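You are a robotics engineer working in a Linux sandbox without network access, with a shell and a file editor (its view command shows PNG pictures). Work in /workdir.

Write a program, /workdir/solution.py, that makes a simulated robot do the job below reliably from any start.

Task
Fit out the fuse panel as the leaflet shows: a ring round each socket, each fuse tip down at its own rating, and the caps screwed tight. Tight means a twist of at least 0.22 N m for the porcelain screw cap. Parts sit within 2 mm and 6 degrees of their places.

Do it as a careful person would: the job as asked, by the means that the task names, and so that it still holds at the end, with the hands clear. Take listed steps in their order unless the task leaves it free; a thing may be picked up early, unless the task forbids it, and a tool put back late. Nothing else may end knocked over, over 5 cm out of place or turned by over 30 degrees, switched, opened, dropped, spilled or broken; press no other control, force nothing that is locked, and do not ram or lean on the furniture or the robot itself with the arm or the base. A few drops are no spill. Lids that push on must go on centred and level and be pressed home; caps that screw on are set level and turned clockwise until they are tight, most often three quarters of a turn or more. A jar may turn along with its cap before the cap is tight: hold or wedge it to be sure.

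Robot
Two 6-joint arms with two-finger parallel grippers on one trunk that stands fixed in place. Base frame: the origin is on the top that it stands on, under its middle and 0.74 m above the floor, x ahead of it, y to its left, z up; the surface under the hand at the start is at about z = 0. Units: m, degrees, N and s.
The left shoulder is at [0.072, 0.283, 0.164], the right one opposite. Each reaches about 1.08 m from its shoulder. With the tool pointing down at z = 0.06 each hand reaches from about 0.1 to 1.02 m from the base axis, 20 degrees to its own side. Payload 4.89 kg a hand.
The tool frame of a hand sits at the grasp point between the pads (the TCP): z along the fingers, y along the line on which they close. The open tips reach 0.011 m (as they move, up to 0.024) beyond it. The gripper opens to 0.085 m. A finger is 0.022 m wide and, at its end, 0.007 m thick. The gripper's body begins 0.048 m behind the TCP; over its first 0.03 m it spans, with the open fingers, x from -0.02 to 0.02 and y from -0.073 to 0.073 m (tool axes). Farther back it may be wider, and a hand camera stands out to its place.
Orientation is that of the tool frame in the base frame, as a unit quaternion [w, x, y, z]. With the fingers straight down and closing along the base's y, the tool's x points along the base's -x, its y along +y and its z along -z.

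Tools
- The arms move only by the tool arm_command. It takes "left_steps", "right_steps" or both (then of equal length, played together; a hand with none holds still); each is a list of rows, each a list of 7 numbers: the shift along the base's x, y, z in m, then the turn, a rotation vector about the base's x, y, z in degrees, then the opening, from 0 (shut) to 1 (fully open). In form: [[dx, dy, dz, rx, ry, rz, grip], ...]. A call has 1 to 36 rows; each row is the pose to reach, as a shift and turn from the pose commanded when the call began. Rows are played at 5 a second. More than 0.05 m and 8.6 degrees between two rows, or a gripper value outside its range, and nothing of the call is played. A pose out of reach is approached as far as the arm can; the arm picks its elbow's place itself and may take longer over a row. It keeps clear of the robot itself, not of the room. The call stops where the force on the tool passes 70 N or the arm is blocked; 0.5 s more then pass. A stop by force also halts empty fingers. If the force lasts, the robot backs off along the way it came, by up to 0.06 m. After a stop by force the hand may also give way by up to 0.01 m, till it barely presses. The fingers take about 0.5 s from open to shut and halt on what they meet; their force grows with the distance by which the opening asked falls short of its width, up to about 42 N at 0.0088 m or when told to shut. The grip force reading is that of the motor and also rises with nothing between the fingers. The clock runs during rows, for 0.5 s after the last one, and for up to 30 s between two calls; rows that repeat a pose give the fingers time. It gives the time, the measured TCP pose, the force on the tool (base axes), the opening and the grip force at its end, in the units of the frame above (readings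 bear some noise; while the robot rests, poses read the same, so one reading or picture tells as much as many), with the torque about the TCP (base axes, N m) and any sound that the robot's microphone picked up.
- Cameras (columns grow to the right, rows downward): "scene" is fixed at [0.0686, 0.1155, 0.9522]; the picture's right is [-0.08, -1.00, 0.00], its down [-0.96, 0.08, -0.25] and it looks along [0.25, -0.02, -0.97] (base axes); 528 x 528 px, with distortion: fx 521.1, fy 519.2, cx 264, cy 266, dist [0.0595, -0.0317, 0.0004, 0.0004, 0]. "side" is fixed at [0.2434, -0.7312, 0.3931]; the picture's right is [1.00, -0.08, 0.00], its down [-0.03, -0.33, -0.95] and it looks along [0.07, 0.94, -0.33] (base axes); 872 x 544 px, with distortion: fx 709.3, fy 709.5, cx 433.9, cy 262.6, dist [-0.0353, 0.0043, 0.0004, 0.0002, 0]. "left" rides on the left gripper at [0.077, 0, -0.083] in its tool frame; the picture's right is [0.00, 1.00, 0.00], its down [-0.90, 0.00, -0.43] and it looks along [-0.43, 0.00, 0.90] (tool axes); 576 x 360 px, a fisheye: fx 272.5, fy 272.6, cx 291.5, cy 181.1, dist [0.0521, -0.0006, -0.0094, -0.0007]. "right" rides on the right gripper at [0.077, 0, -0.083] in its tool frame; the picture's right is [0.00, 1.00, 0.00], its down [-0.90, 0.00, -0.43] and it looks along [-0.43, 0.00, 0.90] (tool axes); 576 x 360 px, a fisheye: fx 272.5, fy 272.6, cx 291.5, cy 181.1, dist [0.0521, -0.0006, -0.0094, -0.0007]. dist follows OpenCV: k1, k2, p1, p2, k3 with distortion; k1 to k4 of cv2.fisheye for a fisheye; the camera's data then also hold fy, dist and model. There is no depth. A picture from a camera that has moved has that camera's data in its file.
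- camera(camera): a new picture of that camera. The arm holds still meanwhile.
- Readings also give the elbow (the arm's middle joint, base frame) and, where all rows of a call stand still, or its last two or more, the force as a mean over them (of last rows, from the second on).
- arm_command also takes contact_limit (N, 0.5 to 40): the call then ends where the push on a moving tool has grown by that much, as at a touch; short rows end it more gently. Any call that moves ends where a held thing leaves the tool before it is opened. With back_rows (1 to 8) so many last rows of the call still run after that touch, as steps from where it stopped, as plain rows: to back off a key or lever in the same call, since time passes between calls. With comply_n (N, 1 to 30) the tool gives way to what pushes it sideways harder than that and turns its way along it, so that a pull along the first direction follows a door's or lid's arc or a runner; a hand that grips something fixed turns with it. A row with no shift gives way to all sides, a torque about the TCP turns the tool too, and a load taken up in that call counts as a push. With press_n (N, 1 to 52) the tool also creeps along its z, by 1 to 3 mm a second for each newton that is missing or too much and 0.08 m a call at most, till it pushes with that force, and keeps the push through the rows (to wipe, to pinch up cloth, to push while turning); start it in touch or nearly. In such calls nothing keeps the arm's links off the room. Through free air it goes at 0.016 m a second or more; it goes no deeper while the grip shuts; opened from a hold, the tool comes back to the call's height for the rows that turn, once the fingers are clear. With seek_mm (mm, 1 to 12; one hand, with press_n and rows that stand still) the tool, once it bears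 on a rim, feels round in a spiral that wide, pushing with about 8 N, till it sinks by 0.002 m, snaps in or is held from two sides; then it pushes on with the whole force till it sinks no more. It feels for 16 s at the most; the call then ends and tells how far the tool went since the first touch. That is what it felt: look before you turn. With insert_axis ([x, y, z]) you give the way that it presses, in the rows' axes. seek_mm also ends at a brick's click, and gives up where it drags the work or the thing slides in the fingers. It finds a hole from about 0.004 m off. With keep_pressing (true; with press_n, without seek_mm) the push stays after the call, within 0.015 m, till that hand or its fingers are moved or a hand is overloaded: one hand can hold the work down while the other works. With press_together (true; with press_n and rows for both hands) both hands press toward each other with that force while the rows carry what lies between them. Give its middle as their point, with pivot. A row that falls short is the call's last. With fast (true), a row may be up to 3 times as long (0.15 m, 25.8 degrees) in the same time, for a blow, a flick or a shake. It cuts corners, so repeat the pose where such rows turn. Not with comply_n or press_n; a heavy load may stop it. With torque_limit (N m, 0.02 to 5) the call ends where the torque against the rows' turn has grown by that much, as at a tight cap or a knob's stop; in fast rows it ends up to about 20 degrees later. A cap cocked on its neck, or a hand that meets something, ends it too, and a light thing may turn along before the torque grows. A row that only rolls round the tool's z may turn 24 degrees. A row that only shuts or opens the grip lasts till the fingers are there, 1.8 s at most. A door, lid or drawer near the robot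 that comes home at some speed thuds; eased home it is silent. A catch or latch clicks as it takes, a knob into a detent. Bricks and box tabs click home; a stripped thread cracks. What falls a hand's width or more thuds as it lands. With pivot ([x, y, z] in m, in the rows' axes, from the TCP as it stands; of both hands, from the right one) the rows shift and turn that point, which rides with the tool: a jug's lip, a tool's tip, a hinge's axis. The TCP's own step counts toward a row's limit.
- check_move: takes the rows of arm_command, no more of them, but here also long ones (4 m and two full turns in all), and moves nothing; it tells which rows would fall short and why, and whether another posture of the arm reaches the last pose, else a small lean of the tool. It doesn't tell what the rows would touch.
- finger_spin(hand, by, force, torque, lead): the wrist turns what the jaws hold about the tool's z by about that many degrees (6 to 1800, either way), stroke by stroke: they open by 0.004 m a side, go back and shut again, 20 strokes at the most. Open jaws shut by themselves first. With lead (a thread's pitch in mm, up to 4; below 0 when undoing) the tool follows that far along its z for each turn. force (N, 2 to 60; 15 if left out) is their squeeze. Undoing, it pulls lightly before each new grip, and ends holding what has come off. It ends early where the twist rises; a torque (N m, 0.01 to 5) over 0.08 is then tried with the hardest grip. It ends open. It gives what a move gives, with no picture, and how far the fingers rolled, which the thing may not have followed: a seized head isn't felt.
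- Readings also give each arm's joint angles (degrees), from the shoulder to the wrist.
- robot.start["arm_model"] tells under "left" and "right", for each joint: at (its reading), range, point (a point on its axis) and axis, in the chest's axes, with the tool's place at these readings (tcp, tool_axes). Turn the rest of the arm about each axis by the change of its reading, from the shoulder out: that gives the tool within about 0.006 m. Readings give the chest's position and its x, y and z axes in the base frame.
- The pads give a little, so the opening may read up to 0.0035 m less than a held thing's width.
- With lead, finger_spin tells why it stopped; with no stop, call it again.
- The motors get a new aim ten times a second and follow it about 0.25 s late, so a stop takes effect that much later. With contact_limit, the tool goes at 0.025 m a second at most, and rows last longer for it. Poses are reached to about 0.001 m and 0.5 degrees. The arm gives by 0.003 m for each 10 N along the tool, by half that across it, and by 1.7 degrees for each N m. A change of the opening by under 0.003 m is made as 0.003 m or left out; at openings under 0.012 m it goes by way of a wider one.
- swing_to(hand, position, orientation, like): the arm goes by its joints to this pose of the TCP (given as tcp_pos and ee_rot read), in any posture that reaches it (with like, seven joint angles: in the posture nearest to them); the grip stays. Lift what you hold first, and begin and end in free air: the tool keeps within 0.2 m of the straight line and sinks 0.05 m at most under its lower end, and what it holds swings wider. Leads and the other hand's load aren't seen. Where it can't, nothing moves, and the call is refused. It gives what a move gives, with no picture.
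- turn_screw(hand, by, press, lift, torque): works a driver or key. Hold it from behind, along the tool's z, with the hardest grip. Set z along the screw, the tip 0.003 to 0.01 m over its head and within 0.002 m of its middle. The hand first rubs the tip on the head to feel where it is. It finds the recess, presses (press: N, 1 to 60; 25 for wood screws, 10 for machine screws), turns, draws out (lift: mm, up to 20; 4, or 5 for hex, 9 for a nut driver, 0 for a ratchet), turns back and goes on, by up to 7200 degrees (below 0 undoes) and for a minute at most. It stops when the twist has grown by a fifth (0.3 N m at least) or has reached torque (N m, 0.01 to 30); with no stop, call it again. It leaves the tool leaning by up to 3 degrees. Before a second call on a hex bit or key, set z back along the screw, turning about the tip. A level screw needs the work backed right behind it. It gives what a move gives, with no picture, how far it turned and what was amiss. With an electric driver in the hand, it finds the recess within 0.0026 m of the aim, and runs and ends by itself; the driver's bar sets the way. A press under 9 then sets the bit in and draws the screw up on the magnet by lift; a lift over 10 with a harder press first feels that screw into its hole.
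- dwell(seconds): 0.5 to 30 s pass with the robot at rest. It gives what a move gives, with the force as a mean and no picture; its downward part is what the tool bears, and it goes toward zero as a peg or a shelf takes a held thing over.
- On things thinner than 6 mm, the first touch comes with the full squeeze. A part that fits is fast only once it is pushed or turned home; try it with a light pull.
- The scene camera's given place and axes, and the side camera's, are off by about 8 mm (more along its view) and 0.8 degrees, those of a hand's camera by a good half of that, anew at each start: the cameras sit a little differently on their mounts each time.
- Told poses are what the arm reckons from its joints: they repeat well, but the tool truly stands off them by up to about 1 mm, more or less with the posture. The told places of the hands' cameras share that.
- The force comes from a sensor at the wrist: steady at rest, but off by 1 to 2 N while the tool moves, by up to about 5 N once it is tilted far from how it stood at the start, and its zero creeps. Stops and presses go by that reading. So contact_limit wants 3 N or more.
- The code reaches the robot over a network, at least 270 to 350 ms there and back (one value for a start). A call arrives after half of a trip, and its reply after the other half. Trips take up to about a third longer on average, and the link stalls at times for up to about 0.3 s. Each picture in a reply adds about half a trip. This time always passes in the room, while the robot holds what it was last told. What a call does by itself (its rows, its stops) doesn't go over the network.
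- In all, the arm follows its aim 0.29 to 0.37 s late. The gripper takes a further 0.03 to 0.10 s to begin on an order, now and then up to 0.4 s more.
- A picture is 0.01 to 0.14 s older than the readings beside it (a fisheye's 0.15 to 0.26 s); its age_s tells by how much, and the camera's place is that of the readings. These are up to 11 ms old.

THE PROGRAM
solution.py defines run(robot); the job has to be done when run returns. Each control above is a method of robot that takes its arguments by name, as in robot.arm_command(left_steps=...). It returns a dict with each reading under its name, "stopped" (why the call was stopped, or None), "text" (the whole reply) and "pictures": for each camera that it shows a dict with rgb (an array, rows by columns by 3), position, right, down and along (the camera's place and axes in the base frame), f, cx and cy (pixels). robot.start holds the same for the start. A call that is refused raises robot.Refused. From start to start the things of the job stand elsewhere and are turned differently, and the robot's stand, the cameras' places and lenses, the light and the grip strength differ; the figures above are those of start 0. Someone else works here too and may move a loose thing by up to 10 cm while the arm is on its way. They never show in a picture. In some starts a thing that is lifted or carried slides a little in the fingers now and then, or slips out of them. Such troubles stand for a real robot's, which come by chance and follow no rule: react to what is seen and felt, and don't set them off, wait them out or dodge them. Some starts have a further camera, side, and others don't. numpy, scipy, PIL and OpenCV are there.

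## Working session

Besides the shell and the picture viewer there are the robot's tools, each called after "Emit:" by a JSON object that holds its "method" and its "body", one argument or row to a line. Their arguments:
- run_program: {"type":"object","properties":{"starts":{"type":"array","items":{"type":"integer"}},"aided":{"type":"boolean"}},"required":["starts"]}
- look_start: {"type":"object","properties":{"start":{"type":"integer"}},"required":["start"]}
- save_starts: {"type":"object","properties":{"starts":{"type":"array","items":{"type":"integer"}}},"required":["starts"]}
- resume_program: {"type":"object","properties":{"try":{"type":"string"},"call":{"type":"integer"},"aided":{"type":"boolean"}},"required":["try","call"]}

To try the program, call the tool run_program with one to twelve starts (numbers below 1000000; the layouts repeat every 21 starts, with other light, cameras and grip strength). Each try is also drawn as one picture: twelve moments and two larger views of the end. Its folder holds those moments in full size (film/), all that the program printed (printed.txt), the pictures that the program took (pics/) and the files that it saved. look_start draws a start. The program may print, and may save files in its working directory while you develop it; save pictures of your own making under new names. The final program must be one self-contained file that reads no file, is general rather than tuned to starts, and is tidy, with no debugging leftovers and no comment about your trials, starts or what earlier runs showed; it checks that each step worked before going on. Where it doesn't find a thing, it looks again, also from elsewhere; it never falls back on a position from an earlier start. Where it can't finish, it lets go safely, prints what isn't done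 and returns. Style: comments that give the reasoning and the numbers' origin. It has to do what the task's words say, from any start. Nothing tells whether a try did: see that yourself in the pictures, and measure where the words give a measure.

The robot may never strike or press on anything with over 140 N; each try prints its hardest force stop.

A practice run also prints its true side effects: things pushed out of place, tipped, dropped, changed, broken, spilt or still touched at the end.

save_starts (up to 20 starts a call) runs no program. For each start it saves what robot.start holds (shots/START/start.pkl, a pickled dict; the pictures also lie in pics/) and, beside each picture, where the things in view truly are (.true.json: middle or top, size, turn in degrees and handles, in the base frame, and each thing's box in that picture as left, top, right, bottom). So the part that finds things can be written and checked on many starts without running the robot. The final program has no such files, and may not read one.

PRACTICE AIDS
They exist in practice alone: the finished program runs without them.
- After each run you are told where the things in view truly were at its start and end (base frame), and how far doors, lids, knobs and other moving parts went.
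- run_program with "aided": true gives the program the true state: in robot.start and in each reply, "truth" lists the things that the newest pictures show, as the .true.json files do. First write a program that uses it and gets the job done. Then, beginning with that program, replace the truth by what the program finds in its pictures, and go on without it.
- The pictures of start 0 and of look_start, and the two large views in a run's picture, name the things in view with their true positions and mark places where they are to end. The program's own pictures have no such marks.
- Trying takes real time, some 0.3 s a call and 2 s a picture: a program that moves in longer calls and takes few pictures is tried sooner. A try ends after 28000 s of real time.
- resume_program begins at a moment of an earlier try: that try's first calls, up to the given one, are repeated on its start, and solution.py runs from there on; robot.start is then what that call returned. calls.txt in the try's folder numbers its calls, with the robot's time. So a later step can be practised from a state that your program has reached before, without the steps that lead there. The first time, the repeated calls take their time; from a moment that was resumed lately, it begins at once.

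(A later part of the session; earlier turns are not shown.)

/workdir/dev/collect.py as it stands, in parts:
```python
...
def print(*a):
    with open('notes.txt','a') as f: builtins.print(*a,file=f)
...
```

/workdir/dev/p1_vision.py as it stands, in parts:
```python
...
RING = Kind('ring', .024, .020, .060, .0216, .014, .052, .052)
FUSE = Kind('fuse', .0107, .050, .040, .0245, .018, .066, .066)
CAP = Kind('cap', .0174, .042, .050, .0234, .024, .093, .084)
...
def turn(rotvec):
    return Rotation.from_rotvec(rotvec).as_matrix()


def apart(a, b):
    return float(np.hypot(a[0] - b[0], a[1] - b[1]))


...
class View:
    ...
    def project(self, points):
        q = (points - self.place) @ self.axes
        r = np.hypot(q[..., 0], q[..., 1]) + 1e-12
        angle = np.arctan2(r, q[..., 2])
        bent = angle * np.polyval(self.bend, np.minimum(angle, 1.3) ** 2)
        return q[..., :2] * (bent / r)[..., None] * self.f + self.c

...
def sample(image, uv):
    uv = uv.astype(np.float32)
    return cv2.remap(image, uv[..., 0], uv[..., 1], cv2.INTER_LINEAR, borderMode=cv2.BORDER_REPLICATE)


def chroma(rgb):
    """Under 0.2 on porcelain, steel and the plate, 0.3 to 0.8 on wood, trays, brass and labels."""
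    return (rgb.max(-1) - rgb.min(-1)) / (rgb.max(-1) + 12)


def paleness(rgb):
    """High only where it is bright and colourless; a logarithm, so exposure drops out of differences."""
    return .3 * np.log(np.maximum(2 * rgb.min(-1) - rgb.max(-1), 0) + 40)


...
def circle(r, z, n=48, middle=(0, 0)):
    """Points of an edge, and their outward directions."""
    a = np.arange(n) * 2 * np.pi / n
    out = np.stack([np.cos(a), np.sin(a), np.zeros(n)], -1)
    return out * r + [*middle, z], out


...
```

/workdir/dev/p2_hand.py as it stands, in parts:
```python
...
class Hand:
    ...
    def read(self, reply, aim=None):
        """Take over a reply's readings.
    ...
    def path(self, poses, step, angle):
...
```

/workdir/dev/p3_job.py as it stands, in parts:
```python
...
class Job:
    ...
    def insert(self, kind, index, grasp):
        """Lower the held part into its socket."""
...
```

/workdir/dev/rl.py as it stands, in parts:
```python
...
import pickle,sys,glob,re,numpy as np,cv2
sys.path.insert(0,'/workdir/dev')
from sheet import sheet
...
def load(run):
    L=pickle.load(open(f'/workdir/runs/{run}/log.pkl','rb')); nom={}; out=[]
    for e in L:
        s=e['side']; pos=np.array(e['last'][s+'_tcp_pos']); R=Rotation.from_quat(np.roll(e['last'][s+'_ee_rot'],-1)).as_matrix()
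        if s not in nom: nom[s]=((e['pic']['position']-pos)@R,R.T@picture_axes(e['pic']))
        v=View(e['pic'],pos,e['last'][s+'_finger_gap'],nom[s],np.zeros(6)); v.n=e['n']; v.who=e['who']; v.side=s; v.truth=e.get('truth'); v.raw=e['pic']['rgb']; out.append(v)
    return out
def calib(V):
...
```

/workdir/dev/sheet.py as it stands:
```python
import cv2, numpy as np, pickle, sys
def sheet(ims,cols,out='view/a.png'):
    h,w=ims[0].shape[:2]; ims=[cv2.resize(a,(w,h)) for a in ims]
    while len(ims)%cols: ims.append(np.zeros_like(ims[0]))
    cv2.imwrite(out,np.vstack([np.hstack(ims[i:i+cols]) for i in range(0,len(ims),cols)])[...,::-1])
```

Emit:
{"method": "run_program", "body": {
  "starts": [0,1,2,3,5,6,7,8],
  "aided": true
}}

```text
start 0: the program ran to its end; ended at 367 s after 212 calls; force stops 0; side effects: none; picture: runs/016_start0/film.png
truly, at the start (base frame, m): fuse panel middle [0.285, -0.012, 0.027], turned 132.0 degrees; porcelain ring middle [0.145, 0.229, 0.01], turned 35.0 degrees; ten amp fuse middle [0.311, 0.194, 0.029], turned -90.0 degrees; porcelain ring middle [0.311, 0.266, 0.014], turned -90.0 degrees; twenty amp fuse middle [0.381, 0.194, 0.029], turned -90.0 degrees; porcelain ring middle [0.381, 0.266, 0.014], turned -90.0 degrees; twenty-five amp fuse middle [0.241, 0.194, 0.029], turned -90.0 degrees; porcelain screw cap middle [0.236, -0.218, 0.025], turned 85.0 degrees; porcelain screw cap middle [0.306, -0.223, 0.025], turned 85.0 degrees; porcelain screw cap middle [0.376, -0.229, 0.025], turned 85.0 degrees; fuse panel leaflet middle [0.557, -0.009, 0.133], turned -92.0 degrees; box of crimp lugs middle [0.738, -0.015, 0.2], turned -91.0 degrees; box of crimp lugs middle [0.738, -0.016, 0.16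], turned -90.0 degrees; box of terminals middle [0.748, -0.169, 0.215], turned -90.0 degrees; box of terminals middle [0.748, -0.167, 0.165], turned -91.0 degrees; box of wood screws middle [0.733, 0.126, 0.17], turned -91.0 degrees
truly, at the end (base frame, m): fuse panel middle [0.285, -0.012, 0.027], turned 132.0 degrees; porcelain ring middle [0.149, 0.226, 0.01], turned 31.0 degrees; ten amp fuse middle [0.111, 0.095, 0.011], turned -157.0 degrees; porcelain ring middle [0.359, 0.033, 0.01], turned -29.0 degrees; twenty amp fuse middle [0.382, 0.194, 0.029], turned -65.0 degrees; porcelain ring middle [0.381, 0.266, 0.014], turned -90.0 degrees; twenty-five amp fuse middle [0.247, 0.141, 0.025], turned -112.0 degrees; porcelain screw cap middle [0.245, -0.215, 0.025], turned 75.0 degrees; porcelain screw cap middle [0.336, -0.257, 0.022], turned 85.0 degrees; porcelain screw cap middle [0.379, -0.206, 0.022], turned -58.0 degrees; fuse cap tray middle [0.306, -0.223, 0.006], turned -95.0 degrees; fuse panel leaflet middle [0.557, -0.009, 0.133], turned -92.0 degrees; box of terminals middle [0.748, -0.167, 0.165], turned -91.0 degrees; box of terminals middle [0.748, -0.169, 0.215], turned -90.0 degrees; box of crimp lugs middle [0.738, -0.016, 0.16], turned -90.0 degrees; box of crimp lugs middle [0.738, -0.015, 0.2], turned -91.0 degrees
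twenty amp [0.382 0.194 0.029] 0 0.003
porcelain ring [0.149 0.226 0.01 ] 0 0.006
ten amp [0.111 0.095 0.011] 90 0.209
porcelain ring [0.359 0.033 0.01 ] 180 0.075
twenty-five amp [0.247 0.141 0.025] 0 0.006
screw cap [ 0.245 -0.215  0.025] 0 0.003
screw cap [ 0.337 -0.247  0.022] 90 0.039
screw cap [ 0.379 -0.206  0.022] 91 0.030

start 1: the program ran to its end; ended at 353 s after 209 calls; force stops 0; side effects: none; picture: runs/016_start1/film.png
truly, at the start (base frame, m): fuse panel middle [0.267, 0.0, 0.027], turned 32.0 degrees; porcelain ring middle [0.145, 0.273, 0.01], turned 24.0 degrees; ten amp fuse middle [0.311, 0.194, 0.029], turned -90.0 degrees; porcelain ring middle [0.311, 0.266, 0.014], turned -90.0 degrees; twenty amp fuse middle [0.381, 0.194, 0.029], turned -90.0 degrees; porcelain ring middle [0.381, 0.266, 0.014], turned -90.0 degrees; twenty-five amp fuse middle [0.241, 0.194, 0.029], turned -90.0 degrees; porcelain screw cap middle [0.237, -0.215, 0.025], turned 88.0 degrees; porcelain screw cap middle [0.307, -0.218, 0.025], turned 88.0 degrees; porcelain screw cap middle [0.377, -0.221, 0.025], turned 88.0 degrees; box of crimp lugs middle [0.738, 0.417, 0.16], turned -91.0 degrees; box of wood screws middle [0.733, 0.544, 0.23], turned -91.0 degrees; box of terminals middle [0.748, 0.265, 0.165], turned -89.0 degrees; box of wood screws middle [0.733, 0.545, 0.17], turned -90.0 degrees; box of crimp lugs middle [0.832, 0.416, 0.2], turned -89.0 degrees; box of crimp lugs middle [0.832, 0.414, 0.16], turned -89.0 degrees
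truly, at the end (base frame, m): fuse panel middle [0.267, 0.0, 0.027], turned 32.0 degrees; porcelain ring middle [0.136, 0.287, 0.01], turned 26.0 degrees; ten amp fuse middle [0.226, 0.096, 0.011], turned -148.0 degrees; porcelain ring middle [0.241, 0.257, 0.014], turned -85.0 degrees; twenty amp fuse middle [0.227, 0.051, 0.02], turned 150.0 degrees; porcelain ring middle [0.381, 0.266, 0.014], turned -90.0 degrees; twenty-five amp fuse middle [0.32, 0.143, 0.011], turned 90.0 degrees; porcelain screw cap middle [0.415, -0.016, 0.018], turned 47.0 degrees; porcelain screw cap middle [0.289, -0.191, 0.025], turned 82.0 degrees; porcelain screw cap middle [0.457, -0.26, 0.021], turned 49.0 degrees; fuse cap tray middle [0.307, -0.218, 0.006], turned -92.0 degrees; fuse panel leaflet middle [0.558, 0.003, 0.133], turned -88.0 degrees; box of terminals middle [0.748, -0.167, 0.165], turned -91.0 degrees; box of terminals middle [0.748, -0.169, 0.215], turned -90.0 degrees; box of crimp lugs middle [0.738, -0.016, 0.16], turned -90.0 degrees; box of crimp lugs middle [0.738, -0.015, 0.2], turned -91.0 degrees
twenty amp [0.227 0.051 0.02 ] 121 0.038
porcelain ring [0.136 0.287 0.01 ] 0 0.018
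ten amp [0.226 0.096 0.011] 90 0.047
porcelain ring [0.241 0.257 0.014] 0 0.001
twenty-five amp [0.32  0.143 0.011] 90 0.044
screw cap [ 0.415 -0.016  0.018] 90 0.222
screw cap [ 0.289 -0.191  0.025] 0 0.002
screw cap [ 0.457 -0.26   0.021] 180 0.090

start 2: the program ran to its end; ended at 362 s after 206 calls; force stops 0; side effects: none; picture: runs/016_start2/film.png
truly, at the start (base frame, m): fuse panel middle [0.293, -0.026, 0.027], turned -108.0 degrees; porcelain ring middle [0.148, 0.255, 0.01], turned -37.0 degrees; ten amp fuse middle [0.311, 0.194, 0.029], turned -90.0 degrees; porcelain ring middle [0.311, 0.266, 0.014], turned -90.0 degrees; twenty amp fuse middle [0.381, 0.194, 0.029], turned -90.0 degrees; porcelain ring middle [0.381, 0.266, 0.014], turned -90.0 degrees; twenty-five amp fuse middle [0.241, 0.194, 0.029], turned -90.0 degrees; porcelain screw cap middle [0.241, -0.23, 0.025], turned 90.0 degrees; porcelain screw cap middle [0.311, -0.23, 0.025], turned 90.0 degrees; porcelain screw cap middle [0.381, -0.23, 0.025], turned 90.0 degrees; box of terminals middle [0.748, 0.265, 0.165], turned -89.0 degrees; box of crimp lugs middle [0.738, 0.417, 0.16], turned -91.0 degrees; box of terminals middle [0.748, -0.169, 0.215], turned -90.0 degrees; box of crimp lugs middle [0.738, -0.015, 0.2], turned -91.0 degrees; box of wood screws middle [0.733, 0.544, 0.23], turned -91.0 degrees; box of terminals middle [0.748, -0.167, 0.165], turned -91.0 degrees
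truly, at the end (base frame, m): fuse panel middle [0.293, -0.026, 0.027], turned -108.0 degrees; porcelain ring middle [0.204, 0.111, 0.01], turned -36.0 degrees; ten amp fuse middle [0.271, -0.061, 0.021], turned -108.0 degrees; porcelain ring middle [0.303, 0.273, 0.014], turned -95.0 degrees; twenty amp fuse middle [0.381, 0.194, 0.029], turned -80.0 degrees; porcelain ring middle [0.381, 0.266, 0.014], turned -90.0 degrees; twenty-five amp fuse middle [0.202, -0.074, 0.017], turned -85.0 degrees; porcelain screw cap middle [0.237, -0.221, 0.025], turned 86.0 degrees; porcelain screw cap middle [0.3, -0.225, 0.022], turned -54.0 degrees; porcelain screw cap middle [0.369, -0.222, 0.025], turned 88.0 degrees; fuse cap tray middle [0.311, -0.23, 0.006], turned -90.0 degrees; fuse panel leaflet middle [0.553, -0.036, 0.133], turned -88.0 degrees; box of terminals middle [0.748, -0.167, 0.165], turned -91.0 degrees; box of terminals middle [0.748, -0.169, 0.215], turned -90.0 degrees; box of crimp lugs middle [0.738, -0.016, 0.16], turned -90.0 degrees; box of crimp lugs middle [0.738, -0.015, 0.2], turned -91.0 degrees
twenty amp [0.381 0.194 0.029] 0 0.005
porcelain ring [0.204 0.111 0.01 ] 0 0.024
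ten amp [ 0.271 -0.061  0.021] 90 0.021
porcelain ring [0.303 0.273 0.014] 0 0.006
twenty-five amp [ 0.202 -0.074  0.017] 109 0.062
screw cap [ 0.237 -0.221  0.025] 0 0.010
screw cap [ 0.3   -0.225  0.022] 90 0.061
screw cap [ 0.369 -0.222  0.025] 0 0.006

start 3: the program ran to its end; ended at 342 s after 206 calls; force stops 0; side effects: none; picture: runs/016_start3/film.png
truly, at the start (base frame, m): fuse panel middle [0.284, 0.045, 0.027], turned 176.0 degrees; porcelain ring middle [0.185, 0.329, 0.01], turned 17.0 degrees; ten amp fuse middle [0.311, 0.194, 0.029], turned -90.0 degrees; porcelain ring middle [0.311, 0.266, 0.014], turned -90.0 degrees; twenty amp fuse middle [0.381, 0.194, 0.029], turned -90.0 degrees; porcelain ring middle [0.381, 0.266, 0.014], turned -90.0 degrees; twenty-five amp fuse middle [0.241, 0.194, 0.029], turned -90.0 degrees; porcelain screw cap middle [0.245, -0.181, 0.025], turned 83.0 degrees; porcelain screw cap middle [0.315, -0.189, 0.025], turned 83.0 degrees; porcelain screw cap middle [0.384, -0.197, 0.025], turned 83.0 degrees; box of crimp lugs middle [0.738, -0.015, 0.2], turned -91.0 degrees; fuse panel leaflet middle [0.552, 0.009, 0.133], turned -93.0 degrees; box of crimp lugs middle [0.738, -0.016, 0.16], turned -90.0 degrees; box of terminals middle [0.748, -0.169, 0.215], turned -90.0 degrees; box of wood screws middle [0.733, 0.126, 0.17], turned -91.0 degrees; box of terminals middle [0.748, -0.167, 0.165], turned -91.0 degrees
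truly, at the end (base frame, m): fuse panel middle [0.284, 0.045, 0.027], turned 176.0 degrees; porcelain ring middle [0.257, 0.122, 0.016], turned 121.0 degrees; ten amp fuse middle [0.38, 0.168, 0.017], turned -109.0 degrees; porcelain ring middle [0.335, 0.117, 0.016], turned -144.0 degrees; twenty amp fuse middle [0.381, 0.195, 0.029], turned -69.0 degrees; porcelain ring middle [0.381, 0.266, 0.014], turned -90.0 degrees; twenty-five amp fuse middle [0.283, 0.186, 0.029], turned -82.0 degrees; porcelain screw cap middle [0.256, -0.189, 0.025], turned 80.0 degrees; porcelain screw cap middle [0.353, -0.171, 0.021], turned 57.0 degrees; porcelain screw cap middle [0.505, -0.237, 0.017], turned 4.0 degrees; fuse panel leaflet middle [0.579, 0.0, 0.133], turned -86.0 degrees; fuse cap tray middle [0.315, -0.189, 0.006], turned -97.0 degrees; box of terminals middle [0.748, -0.169, 0.215], turned -90.0 degrees; box of crimp lugs middle [0.738, -0.016, 0.16], turned -90.0 degrees; box of crimp lugs middle [0.738, -0.015, 0.2], turned -91.0 degrees; box of junction boxes middle [0.783, -0.111, -0.045], turned -91.0 degrees
twenty amp [0.381 0.194 0.029] 2 0.002
porcelain ring [0.257 0.122 0.016] 163 0.066
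ten amp [0.38  0.168 0.018] 99 0.076
porcelain ring [0.335 0.117 0.016] 164 0.073
twenty-five amp [0.283 0.186 0.029] 180 0.044
screw cap [ 0.256 -0.189  0.025] 0 0.011
screw cap [ 0.354 -0.169  0.022] 90 0.037
screw cap [ 0.513 -0.22   0.017] 90 0.133

start 5: the program ran to its end; ended at 360 s after 212 calls; force stops 0; side effects: none; picture: runs/016_start5/film.png
truly, at the start (base frame, m): fuse panel middle [0.272, -0.028, 0.027], turned -149.0 degrees; porcelain ring middle [0.172, 0.264, 0.01], turned 15.0 degrees; ten amp fuse middle [0.311, 0.194, 0.029], turned -90.0 degrees; porcelain ring middle [0.311, 0.266, 0.014], turned -90.0 degrees; twenty amp fuse middle [0.381, 0.194, 0.029], turned -90.0 degrees; porcelain ring middle [0.381, 0.266, 0.014], turned -90.0 degrees; twenty-five amp fuse middle [0.241, 0.194, 0.029], turned -90.0 degrees; porcelain screw cap middle [0.229, -0.24, 0.025], turned 94.0 degrees; porcelain screw cap middle [0.299, -0.235, 0.025], turned 94.0 degrees; porcelain screw cap middle [0.369, -0.23, 0.025], turned 94.0 degrees; box of terminals middle [0.748, 0.265, 0.165], turned -89.0 degrees; box of crimp lugs middle [0.738, 0.417, 0.16], turned -91.0 degrees; fuse panel leaflet middle [0.563, -0.033, 0.133], turned -90.0 degrees; box of terminals middle [0.748, -0.169, 0.215], turned -90.0 degrees; box of terminals middle [0.748, -0.167, 0.165], turned -91.0 degrees; box of crimp lugs middle [0.738, -0.015, 0.2], turned -91.0 degrees
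truly, at the end (base frame, m): fuse panel middle [0.272, -0.028, 0.027], turned -149.0 degrees; porcelain ring middle [0.278, 0.12, 0.01], turned 17.0 degrees; ten amp fuse middle [0.309, 0.195, 0.034], turned -105.0 degrees; porcelain ring middle [0.317, 0.259, 0.014], turned -95.0 degrees; twenty amp fuse middle [0.382, 0.194, 0.03], turned -72.0 degrees; porcelain ring middle [0.381, 0.266, 0.014], turned -90.0 degrees; twenty-five amp fuse middle [0.304, 0.097, 0.011], turned 127.0 degrees; porcelain screw cap middle [0.247, -0.159, 0.018], turned 30.0 degrees; porcelain screw cap middle [0.332, -0.256, 0.022], turned 64.0 degrees; porcelain screw cap middle [0.37, -0.23, 0.025], turned 91.0 degrees; fuse cap tray middle [0.299, -0.235, 0.006], turned -86.0 degrees; fuse panel leaflet middle [0.563, -0.033, 0.133], turned -90.0 degrees; box of terminals middle [0.748, -0.167, 0.165], turned -91.0 degrees; box of terminals middle [0.748, -0.169, 0.215], turned -90.0 degrees; box of crimp lugs middle [0.738, -0.016, 0.16], turned -90.0 degrees; box of crimp lugs middle [0.738, -0.015, 0.2], turned -91.0 degrees
twenty amp [0.382 0.194 0.029] 11 0.002
porcelain ring [0.278 0.12  0.01 ] 0 0.004
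ten amp [0.309 0.195 0.034] 25 0.003
porcelain ring [0.317 0.259 0.014] 0 0.007
twenty-five amp [0.304 0.097 0.011] 90 0.051
screw cap [ 0.247 -0.159  0.018] 90 0.028
screw cap [ 0.334 -0.252  0.022] 90 0.039
screw cap [ 0.37  -0.23   0.025] 0 0.001

start 6: the program ran to its end; ended at 346 s after 206 calls; force stops 0; side effects: none; picture: runs/016_start6/film.png
truly, at the start (base frame, m): fuse panel middle [0.28, -0.02, 0.027], turned 35.0 degrees; porcelain ring middle [0.152, 0.24, 0.01], turned -82.0 degrees; ten amp fuse middle [0.311, 0.194, 0.029], turned -90.0 degrees; porcelain ring middle [0.311, 0.266, 0.014], turned -90.0 degrees; twenty amp fuse middle [0.381, 0.194, 0.029], turned -90.0 degrees; porcelain ring middle [0.381, 0.266, 0.014], turned -90.0 degrees; twenty-five amp fuse middle [0.241, 0.194, 0.029], turned -90.0 degrees; porcelain screw cap middle [0.228, -0.246, 0.025], turned 98.0 degrees; porcelain screw cap middle [0.297, -0.236, 0.025], turned 98.0 degrees; porcelain screw cap middle [0.366, -0.227, 0.025], turned 98.0 degrees; box of wood screws middle [0.733, 0.544, 0.23], turned -91.0 degrees; box of wood screws middle [0.733, 0.545, 0.17], turned -90.0 degrees; box of crimp lugs middle [0.738, 0.417, 0.16], turned -91.0 degrees; box of terminals middle [0.748, -0.169, 0.215], turned -90.0 degrees; box of wood screws middle [0.817, 0.546, 0.23], turned -90.0 degrees; box of terminals middle [0.748, -0.167, 0.165], turned -91.0 degrees
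truly, at the end (base frame, m): fuse panel middle [0.28, -0.02, 0.027], turned 35.0 degrees; porcelain ring middle [0.176, 0.232, 0.01], turned -83.0 degrees; ten amp fuse middle [0.334, 0.148, 0.019], turned 174.0 degrees; porcelain ring middle [0.256, 0.081, 0.01], turned 53.0 degrees; twenty amp fuse middle [0.38, 0.195, 0.032], turned -76.0 degrees; porcelain ring middle [0.381, 0.266, 0.014], turned -90.0 degrees; twenty-five amp fuse middle [0.303, 0.079, 0.018], turned 159.0 degrees; porcelain screw cap middle [0.222, -0.243, 0.025], turned 98.0 degrees; porcelain screw cap middle [0.139, -0.176, 0.018], turned -179.0 degrees; porcelain screw cap middle [0.348, -0.097, 0.018], turned -110.0 degrees; fuse cap tray middle [0.297, -0.236, 0.006], turned -82.0 degrees; fuse panel leaflet middle [0.557, -0.014, 0.133], turned -92.0 degrees; fuse tray middle [0.311, 0.23, 0.014], turned -90.0 degrees; box of crimp lugs middle [0.738, -0.016, 0.16], turned -90.0 degrees; box of crimp lugs middle [0.738, -0.015, 0.2], turned -91.0 degrees; box of terminals middle [0.748, -0.167, 0.165], turned -91.0 degrees
twenty amp [0.38  0.196 0.032] 16 0.003
porcelain ring [0.176 0.232 0.01 ] 0 0.026
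ten amp [0.334 0.148 0.019] 118 0.095
porcelain ring [0.258 0.08  0.01 ] 180 0.073
twenty-five amp [0.303 0.079 0.018] 115 0.048
screw cap [ 0.222 -0.243  0.025] 0 0.002
screw cap [ 0.139 -0.176  0.018] 90 0.130
screw cap [ 0.348 -0.097  0.018] 90 0.087

start 7: the program ran to its end; ended at 328 s after 197 calls; force stops 0; side effects: none; picture: runs/016_start7/film.png
truly, at the start (base frame, m): fuse panel middle [0.292, 0.041, 0.027], turned -14.0 degrees; porcelain ring middle [0.145, 0.259, 0.01], turned 93.0 degrees; ten amp fuse middle [0.311, 0.194, 0.029], turned -90.0 degrees; porcelain ring middle [0.311, 0.266, 0.014], turned -90.0 degrees; twenty amp fuse middle [0.381, 0.194, 0.029], turned -90.0 degrees; porcelain ring middle [0.381, 0.266, 0.014], turned -90.0 degrees; twenty-five amp fuse middle [0.241, 0.194, 0.029], turned -90.0 degrees; porcelain screw cap middle [0.228, -0.206, 0.025], turned 98.0 degrees; porcelain screw cap middle [0.297, -0.197, 0.025], turned 98.0 degrees; porcelain screw cap middle [0.366, -0.188, 0.025], turned 98.0 degrees; box of wood screws middle [0.733, 0.544, 0.23], turned -91.0 degrees; box of wood screws middle [0.733, 0.545, 0.17], turned -90.0 degrees; box of terminals middle [0.748, -0.169, 0.215], turned -90.0 degrees; box of crimp lugs middle [0.738, -0.015, 0.2], turned -91.0 degrees; box of crimp lugs middle [0.738, 0.417, 0.16], turned -91.0 degrees; box of terminals middle [0.748, -0.167, 0.165], turned -91.0 degrees
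truly, at the end (base frame, m): fuse panel middle [0.292, 0.041, 0.027], turned -14.0 degrees; porcelain ring middle [0.121, 0.247, 0.01], turned 95.0 degrees; ten amp fuse middle [0.373, 0.22, 0.015], turned 93.0 degrees; porcelain ring middle [0.311, 0.266, 0.014], turned -90.0 degrees; twenty amp fuse middle [0.386, 0.118, 0.011], turned -6.0 degrees; porcelain ring middle [0.381, 0.266, 0.014], turned -90.0 degrees; twenty-five amp fuse middle [0.245, 0.134, 0.011], turned -110.0 degrees; porcelain screw cap middle [0.227, -0.054, 0.021], turned -112.0 degrees; porcelain screw cap middle [0.299, -0.207, 0.025], turned 99.0 degrees; porcelain screw cap middle [0.362, -0.187, 0.025], turned 98.0 degrees; fuse cap tray middle [0.297, -0.197, 0.006], turned -82.0 degrees; fuse panel leaflet middle [0.55, 0.041, 0.133], turned -88.0 degrees; box of terminals middle [0.748, -0.167, 0.165], turned -91.0 degrees; box of terminals middle [0.748, -0.169, 0.215], turned -90.0 degrees; box of crimp lugs middle [0.738, -0.016, 0.16], turned -90.0 degrees; box of crimp lugs middle [0.738, -0.015, 0.2], turned -91.0 degrees
twenty amp [0.386 0.118 0.011] 90 0.035
the right arm was stopped: stopped in row 4 (right hand): the held thing left the tool; the commanded pose is now the measured one
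ten amp [0.373 0.22  0.015] 90 0.074
porcelain ring [0.121 0.247 0.01 ] 0 0.001
twenty-five amp [0.245 0.134 0.011] 90 0.052
screw cap [ 0.227 -0.054  0.021] 180 0.057
screw cap [ 0.299 -0.207  0.025] 0 0.003
screw cap [ 0.362 -0.187  0.025] 0 0.003

start 8: the program ran to its end; ended at 345 s after 209 calls; force stops 0; side effects: none; picture: runs/016_start8/film.png
truly, at the start (base frame, m): fuse panel middle [0.209, -0.006, 0.027], turned 23.0 degrees; porcelain ring middle [0.253, 0.345, 0.01], turned -179.0 degrees; ten amp fuse middle [0.311, 0.194, 0.029], turned -90.0 degrees; porcelain ring middle [0.311, 0.266, 0.014], turned -90.0 degrees; twenty amp fuse middle [0.381, 0.194, 0.029], turned -90.0 degrees; porcelain ring middle [0.381, 0.266, 0.014], turned -90.0 degrees; twenty-five amp fuse middle [0.241, 0.194, 0.029], turned -90.0 degrees; porcelain screw cap middle [0.236, -0.208, 0.025], turned 87.0 degrees; porcelain screw cap middle [0.306, -0.212, 0.025], turned 87.0 degrees; porcelain screw cap middle [0.376, -0.216, 0.025], turned 87.0 degrees; box of crimp lugs middle [0.738, -0.015, 0.2], turned -91.0 degrees; fuse panel leaflet middle [0.554, -0.108, 0.133], turned -88.0 degrees; box of crimp lugs middle [0.738, -0.016, 0.16], turned -90.0 degrees; box of terminals middle [0.748, -0.169, 0.215], turned -90.0 degrees; box of terminals middle [0.748, -0.167, 0.165], turned -91.0 degrees; box of wood screws middle [0.733, 0.126, 0.17], turned -91.0 degrees
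truly, at the end (base frame, m): fuse panel middle [0.209, -0.006, 0.027], turned 23.0 degrees; porcelain ring middle [0.256, 0.12, 0.02], turned 114.0 degrees; ten amp fuse middle [0.139, 0.136, 0.011], turned 61.0 degrees; porcelain ring middle [0.312, 0.267, 0.014], turned -90.0 degrees; twenty amp fuse middle [0.243, 0.111, 0.01], turned 107.0 degrees; porcelain ring middle [0.381, 0.266, 0.014], turned -90.0 degrees; twenty-five amp fuse middle [0.248, 0.269, 0.015], turned -10.0 degrees; porcelain screw cap middle [0.181, -0.149, 0.021], turned -134.0 degrees; porcelain screw cap middle [0.301, -0.212, 0.025], turned 83.0 degrees; porcelain screw cap middle [0.4, -0.104, 0.021], turned 59.0 degrees; fuse panel leaflet middle [0.554, -0.108, 0.133], turned -88.0 degrees; fuse cap tray middle [0.306, -0.212, 0.006], turned -93.0 degrees; box of terminals middle [0.748, -0.167, 0.165], turned -91.0 degrees; box of crimp lugs middle [0.738, -0.016, 0.16], turned -90.0 degrees; box of crimp lugs middle [0.738, -0.015, 0.2], turned -91.0 degrees; box of terminals middle [0.748, -0.169, 0.215], turned -90.0 degrees
twenty amp [0.253 0.094 0.011] 90 0.050
porcelain ring [0.268 0.248 0.014] 0 0.003
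ten amp [0.139 0.136 0.011] 90 0.132
porcelain ring [0.256 0.12  0.02 ] 32 0.028
twenty-five amp [0.248 0.269 0.015] 90 0.083
screw cap [ 0.181 -0.149  0.021] 180 0.083
screw cap [ 0.301 -0.212  0.025] 0 0.004
screw cap [ 0.4   -0.104  0.021] 180 0.077
```

```bash
cd /workdir && cat > dev/mkdrop.py <<'E'
import sys; sys.path.insert(0,"/workdir/dev")
from rl import *
S=[]
for d in sorted(glob.glob('/workdir/runs/016_*')):
    run=d.split('/')[-1]; V=load(run); pan=calib(V); L=pickle.load(open(d+'/log.pkl','rb'))
    for v,e in zip(V,L):
        if v.who.startswith('survey'): cur=dict(run=run,kind=v.who.split()[1],colour=v.who.split()[2],survey=v,close=[],panel=pan[v.side],t=None); S.append(cur)
        if v.who.startswith('close'):
            cur['close'].append(v); t=e['target']; cur['t']=min([u for u in e['truth'] if u['name']==t['name']] or [t],key=lambda u:apart(u['centre'],t['centre']))
S=[s for s in S if s['t']]
for s in S:
    for v in [s['survey']]+s['close']: v.rgb=None
pickle.dump(S,open('/tmp/drop.pkl','wb')); print(len(S))
E
python dev/mkdrop.py
cat >> dev/rl.py <<'E'
def drops():
    S=pickle.load(open('/tmp/drop.pkl','rb'))
    for s in S:
        for v in [s['survey']]+s['close']: v.rgb=cv2.GaussianBlur(v.raw.astype(np.float32),(0,0),.6)
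        s['kind']={'ring':RING,'fuse':FUSE,'cap':CAP}[s['kind']]; s['colour']=None if s['colour']=='None' else s['colour']
    return S
def crop(v,c,r=60,k=2,im=None):
    u=v.project(np.array(c)); M=np.float32([[k,0,r*k-(u[0]+.5)*k+.5*k],[0,k,r*k-(u[1]+.5)*k+.5*k]])
    return cv2.warpAffine(v.raw if im is None else im,M,(2*r*k,2*r*k),flags=cv2.INTER_CUBIC),(lambda p:v.project(p)*k+M[:,2])
E
cat > /tmp/a.py <<'E'
import sys; sys.path.insert(0,"/workdir/dev")
from rl import *
S=drops(); ims=[]
for i,s in enumerate(S):
    if s['t']['tilt']>5 or s['t']['centre'][2]==.025 and s['kind'] is FUSE:
        im,_=crop(s['close'][min(1,len(s['close'])-1)],s['t']['centre'],55); cv2.putText(im,f"{i} t{s['t']['tilt']}",(3,15),0,.55,(0,255,0),2); ims.append(im)
sheet(ims,7); print(len(ims),S[2]['t'])
E
python /tmp/a.py
```

```text
63
40 {'name': 'ten amp fuse', 'centre': [0.111, 0.095, 0.011], 'size': [0.021, 0.021, 0.05], 'yaw': -157.0, 'tilt': 90, 'foot_top_z': [-0.004, 0.025]}
```

View /workdir/view/a.png

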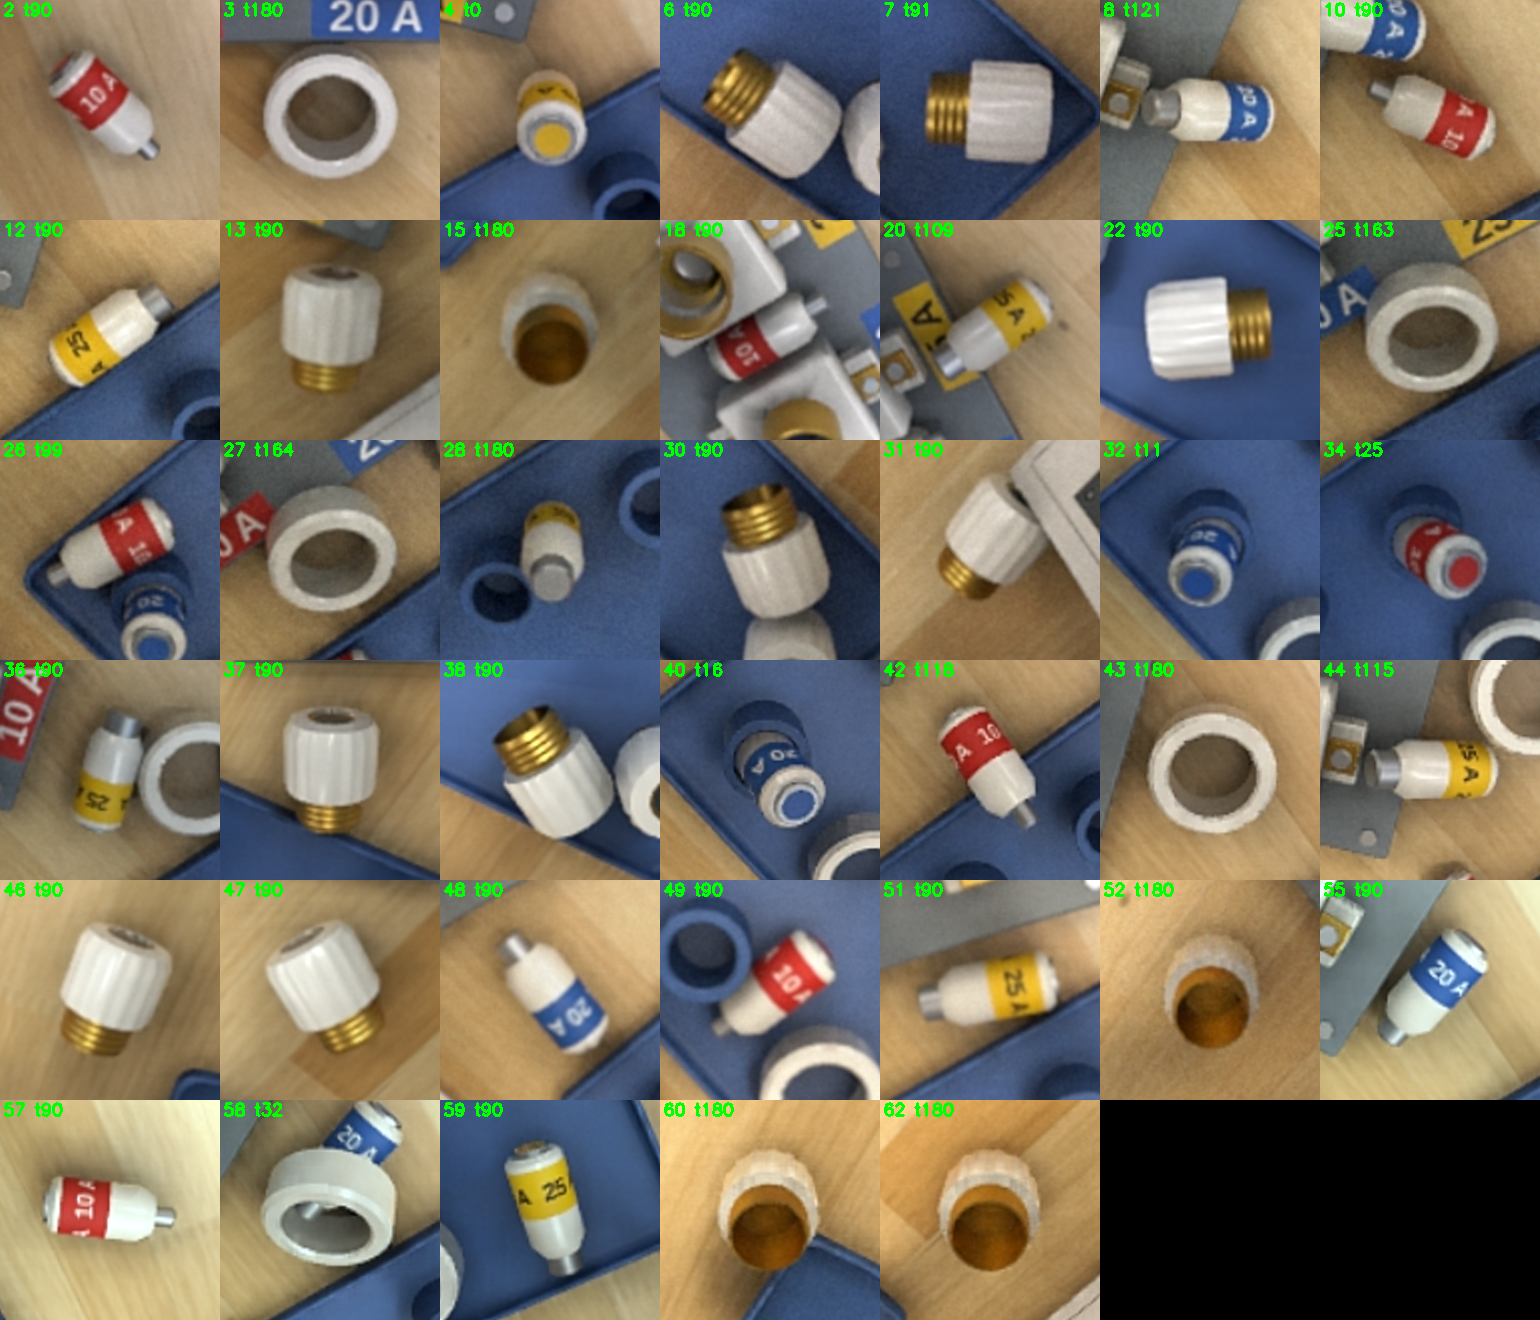

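```bash
cd /workdir && python - <<'E'
import pickle,cv2,numpy as np,sys
sys.path.insert(0,'dev'); from sheet import sheet
ims=[]
for n in (0,8,4):
    s=pickle.load(open(f'shots/{n}/start.pkl','rb')); p=s['pictures']['scene']
    y,x=np.meshgrid(np.arange(.62,-.62,-.0024),np.arange(.75,-.1,-.0024)); P=np.stack([x,y,0*x],-1)-p['position']
    q=P@np.array([p['right'],p['down'],p['along']]).T; u=(q[...,:2]/q[...,2:]); r2=(u**2).sum(-1,keepdims=True); u=u*(1+p['dist'][0]*r2+p['dist'][1]*r2**2)*p['f']+[p['cx'],p['cy']]
    im=cv2.remap(p['rgb'],u[...,0].astype('f4'),u[...,1].astype('f4'),1)
    for X in np.arange(0,.71,.1):
        for Y in np.arange(-.6,.61,.1): cv2.circle(im,(int((.62-Y)/.0024),int((.75-X)/.0024)),2,(255,0,0) if abs(X)<.01 or abs(Y)<.01 else (0,255,0),-1)
    ims.append(im)
sheet(ims,3)
m=s['arm_model']['right']; np.set_printoptions(precision=3,suppress=True); print(np.array(m['point']),np.array(m['axis']),m['tcp'],m['at'],m['range'],sep='\n')
E
```

```text
[[ 0.06  -0.42   0.   ]
 [ 0.021 -0.288  0.   ]
 [ 0.021 -0.288  0.   ]
 [ 0.117 -0.396  0.42 ]
 [ 0.484 -0.287  0.334]
 [ 0.448 -0.165  0.334]
 [ 0.544 -0.137  0.234]]
[[ 0.     0.     1.   ]
 [-0.284  0.959  0.   ]
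 [ 0.     0.     0.   ]
 [-0.284  0.959  0.   ]
 [ 0.284 -0.959  0.   ]
 [-0.959 -0.284 -0.   ]
 [ 0.     0.001 -1.   ]]
[0.5441, -0.1368, 0.0923]
[16.49, 8.39, 0.0, 94.31, 102.73, 89.98, 16.48]
[[-170.0, 170.0], [-95.0, 112.0], [0.0, 0.0], [2.0, 164.0], [-66.0, 273.0], [-170.0, 170.0], [-175.0, 175.0]]
```

View /workdir/view/a.png

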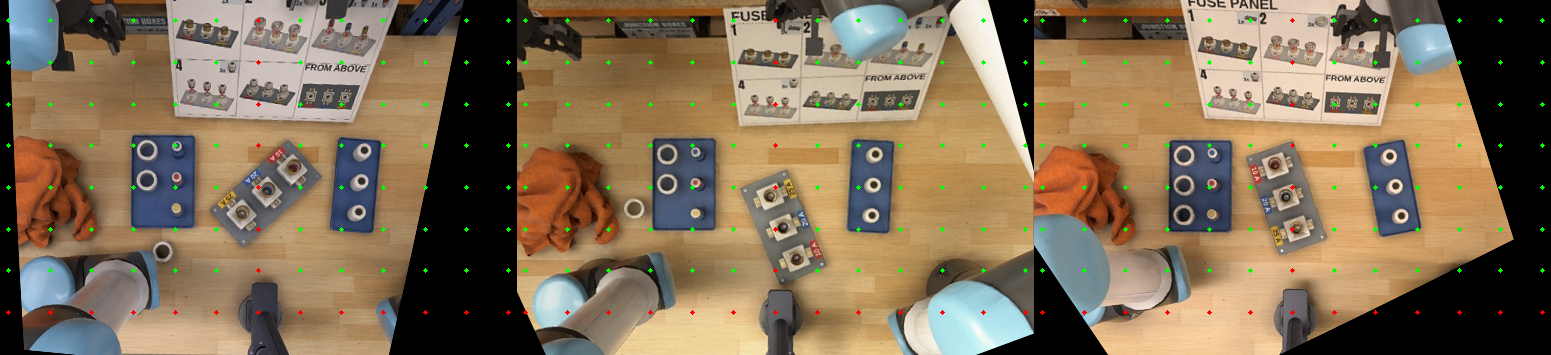

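```bash
cd /workdir && cat > dev/p1b_fallen.py <<'E'


# ------------------------------------------------------------------ parts that have fallen

# Each part as a turned body: depths below its top, and its radius there.
PROFILES = {
    RING: ([0, .02], [.024, .024]),
    FUSE: ([0, .002, .003, .037, .042, .05], [.007, .007, .0107, .0107, .006, .006]),
    CAP: ([0, .002, .029, .0291, .042], [.0156, .0174, .0174, .0138, .0138]),
}


@dataclass
class Fallen:
    middle: np.ndarray
    axis: np.ndarray  # from its foot to its top
    score: float


@functools.cache
def surface(kind):
    """What an eye meets of a part from 0, 5, ... 180 degrees off its axis, on a grid of rays.

    Gives points from the part's middle (x toward the eye, z along the axis), and what is
    there: 0 nothing that tells, 1 porcelain, 2 the fuse's colour or the cap's brass, 3 steel.
    """
    step = kind.radius / 5
    u, v, w = np.meshgrid(np.arange(-.027, .0271, step), (np.arange(10) - 4.5) * step,
                          np.arange(.03, -.03, -.001), indexing='ij')
    points, stuffs = [], []
    for angle in np.radians(np.arange(0, 181, 5)):
        rays = np.stack([u, v, w], -1).reshape(-1, 60, 3) @ turn([0, angle, 0]).T
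        r, depth = np.hypot(rays[..., 0], rays[..., 1]), kind.height / 2 - rays[..., 2]
        stuff = np.ones(r.shape, int)
        if kind is FUSE:
            stuff[(depth < .002) | (depth > .042)] = 3
            stuff[((.007 < depth) & (depth < .024)) | ((depth < .002) & (r < .0053))] = 2
        if kind is CAP:
            stuff[(depth > .029) & (r < .0138)] = 2
            stuff[(depth < .002) & (r < .0086)] = 0
        solid = (r < np.interp(depth, *PROFILES[kind], left=0, right=0)) & (r > .0163 * (kind is RING))
        first = np.arange(len(rays)), solid.argmax(1)
        points.append(rays[first])
        stuffs.append(stuff[first] * solid[first])
    return np.array(points), np.array(stuffs)


def evidence(view, colour):
    """For each pixel, from -1 to 1: how much it looks like each stuff of surface(), and unlike its surroundings."""
    def ramp(value, middle, width):
        return np.clip((value - middle) / width, -1, 1)

    r, g, b = np.moveaxis(view.rgb, -1, 0)
    vivid = chroma(view.rgb)
    pale = paleness(view.rgb)
    around = cv2.medianBlur((pale * 100).astype(np.uint8), 101) / np.float32(100)
    hue = {'red': ramp((r - g) / (r + 12), .45, .1), 'blue': ramp((b - r) / (b + 12), .15, .15)}.get(
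        colour, np.minimum(ramp((g - b) / (g + 12), .5, .12), ramp((r - g) / (r + 12), .45, -.1)))
    hue = cv2.morphologyEx(hue, cv2.MORPH_CLOSE, np.ones((5, 5)))  # over the lettering
    maps = np.stack([0 * r, ramp(pale - around, .08, .08), hue, ramp(vivid, .22, -.1) / 2], -1)
    return cv2.GaussianBlur(maps, (0, 0), 1)


def match(views, maps, kind, middles, axes):
    """How well a part in each of these poses agrees with the pictures: about 0.7 if it is truly there."""
    points, stuffs = surface(kind)
    total = 0
    for view, image in zip(views, maps):
        sight = view.place - middles
        sight /= np.linalg.norm(sight, axis=1, keepdims=True)
        across = np.cross(axes, sight)
        across /= np.linalg.norm(across, axis=1, keepdims=True) + 1e-12
        row = np.rint(np.degrees(np.arccos(np.clip((axes * sight).sum(1), -1, 1))) / 5).astype(int)
        uv = view.project(middles[:, None] + points[row] @ np.stack([np.cross(across, axes), across, axes], 1))
        values = np.take_along_axis(sample(image, uv), stuffs[row][..., None], -1)
        total = total + values.sum((1, 2)) / np.count_nonzero(stuffs, axis=1).max()
    return total / len(views)
E
cat > /tmp/a.py <<'E'
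import sys; sys.path.insert(0,"/workdir/dev")
from rl import *
import functools
exec(open('dev/p1b_fallen.py').read())
S=drops(); ims=[]
for i in [2,8,12,18,20,25,31,32,36,44,49,52,55,57,15,7,22,60]:
    s=S[i]; v=s['close'][min(1,len(s['close'])-1)]; m=evidence(v,s['colour'])
    ims.append(crop(v,s['t']['centre'],80,1)[0]); ims.append(crop(v,s['t']['centre'],80,1,((m[...,[2,1,3]]+1)*127).astype(np.uint8))[0])
sheet(ims,8)
E
python /tmp/a.py
```

```text
(no output)
```

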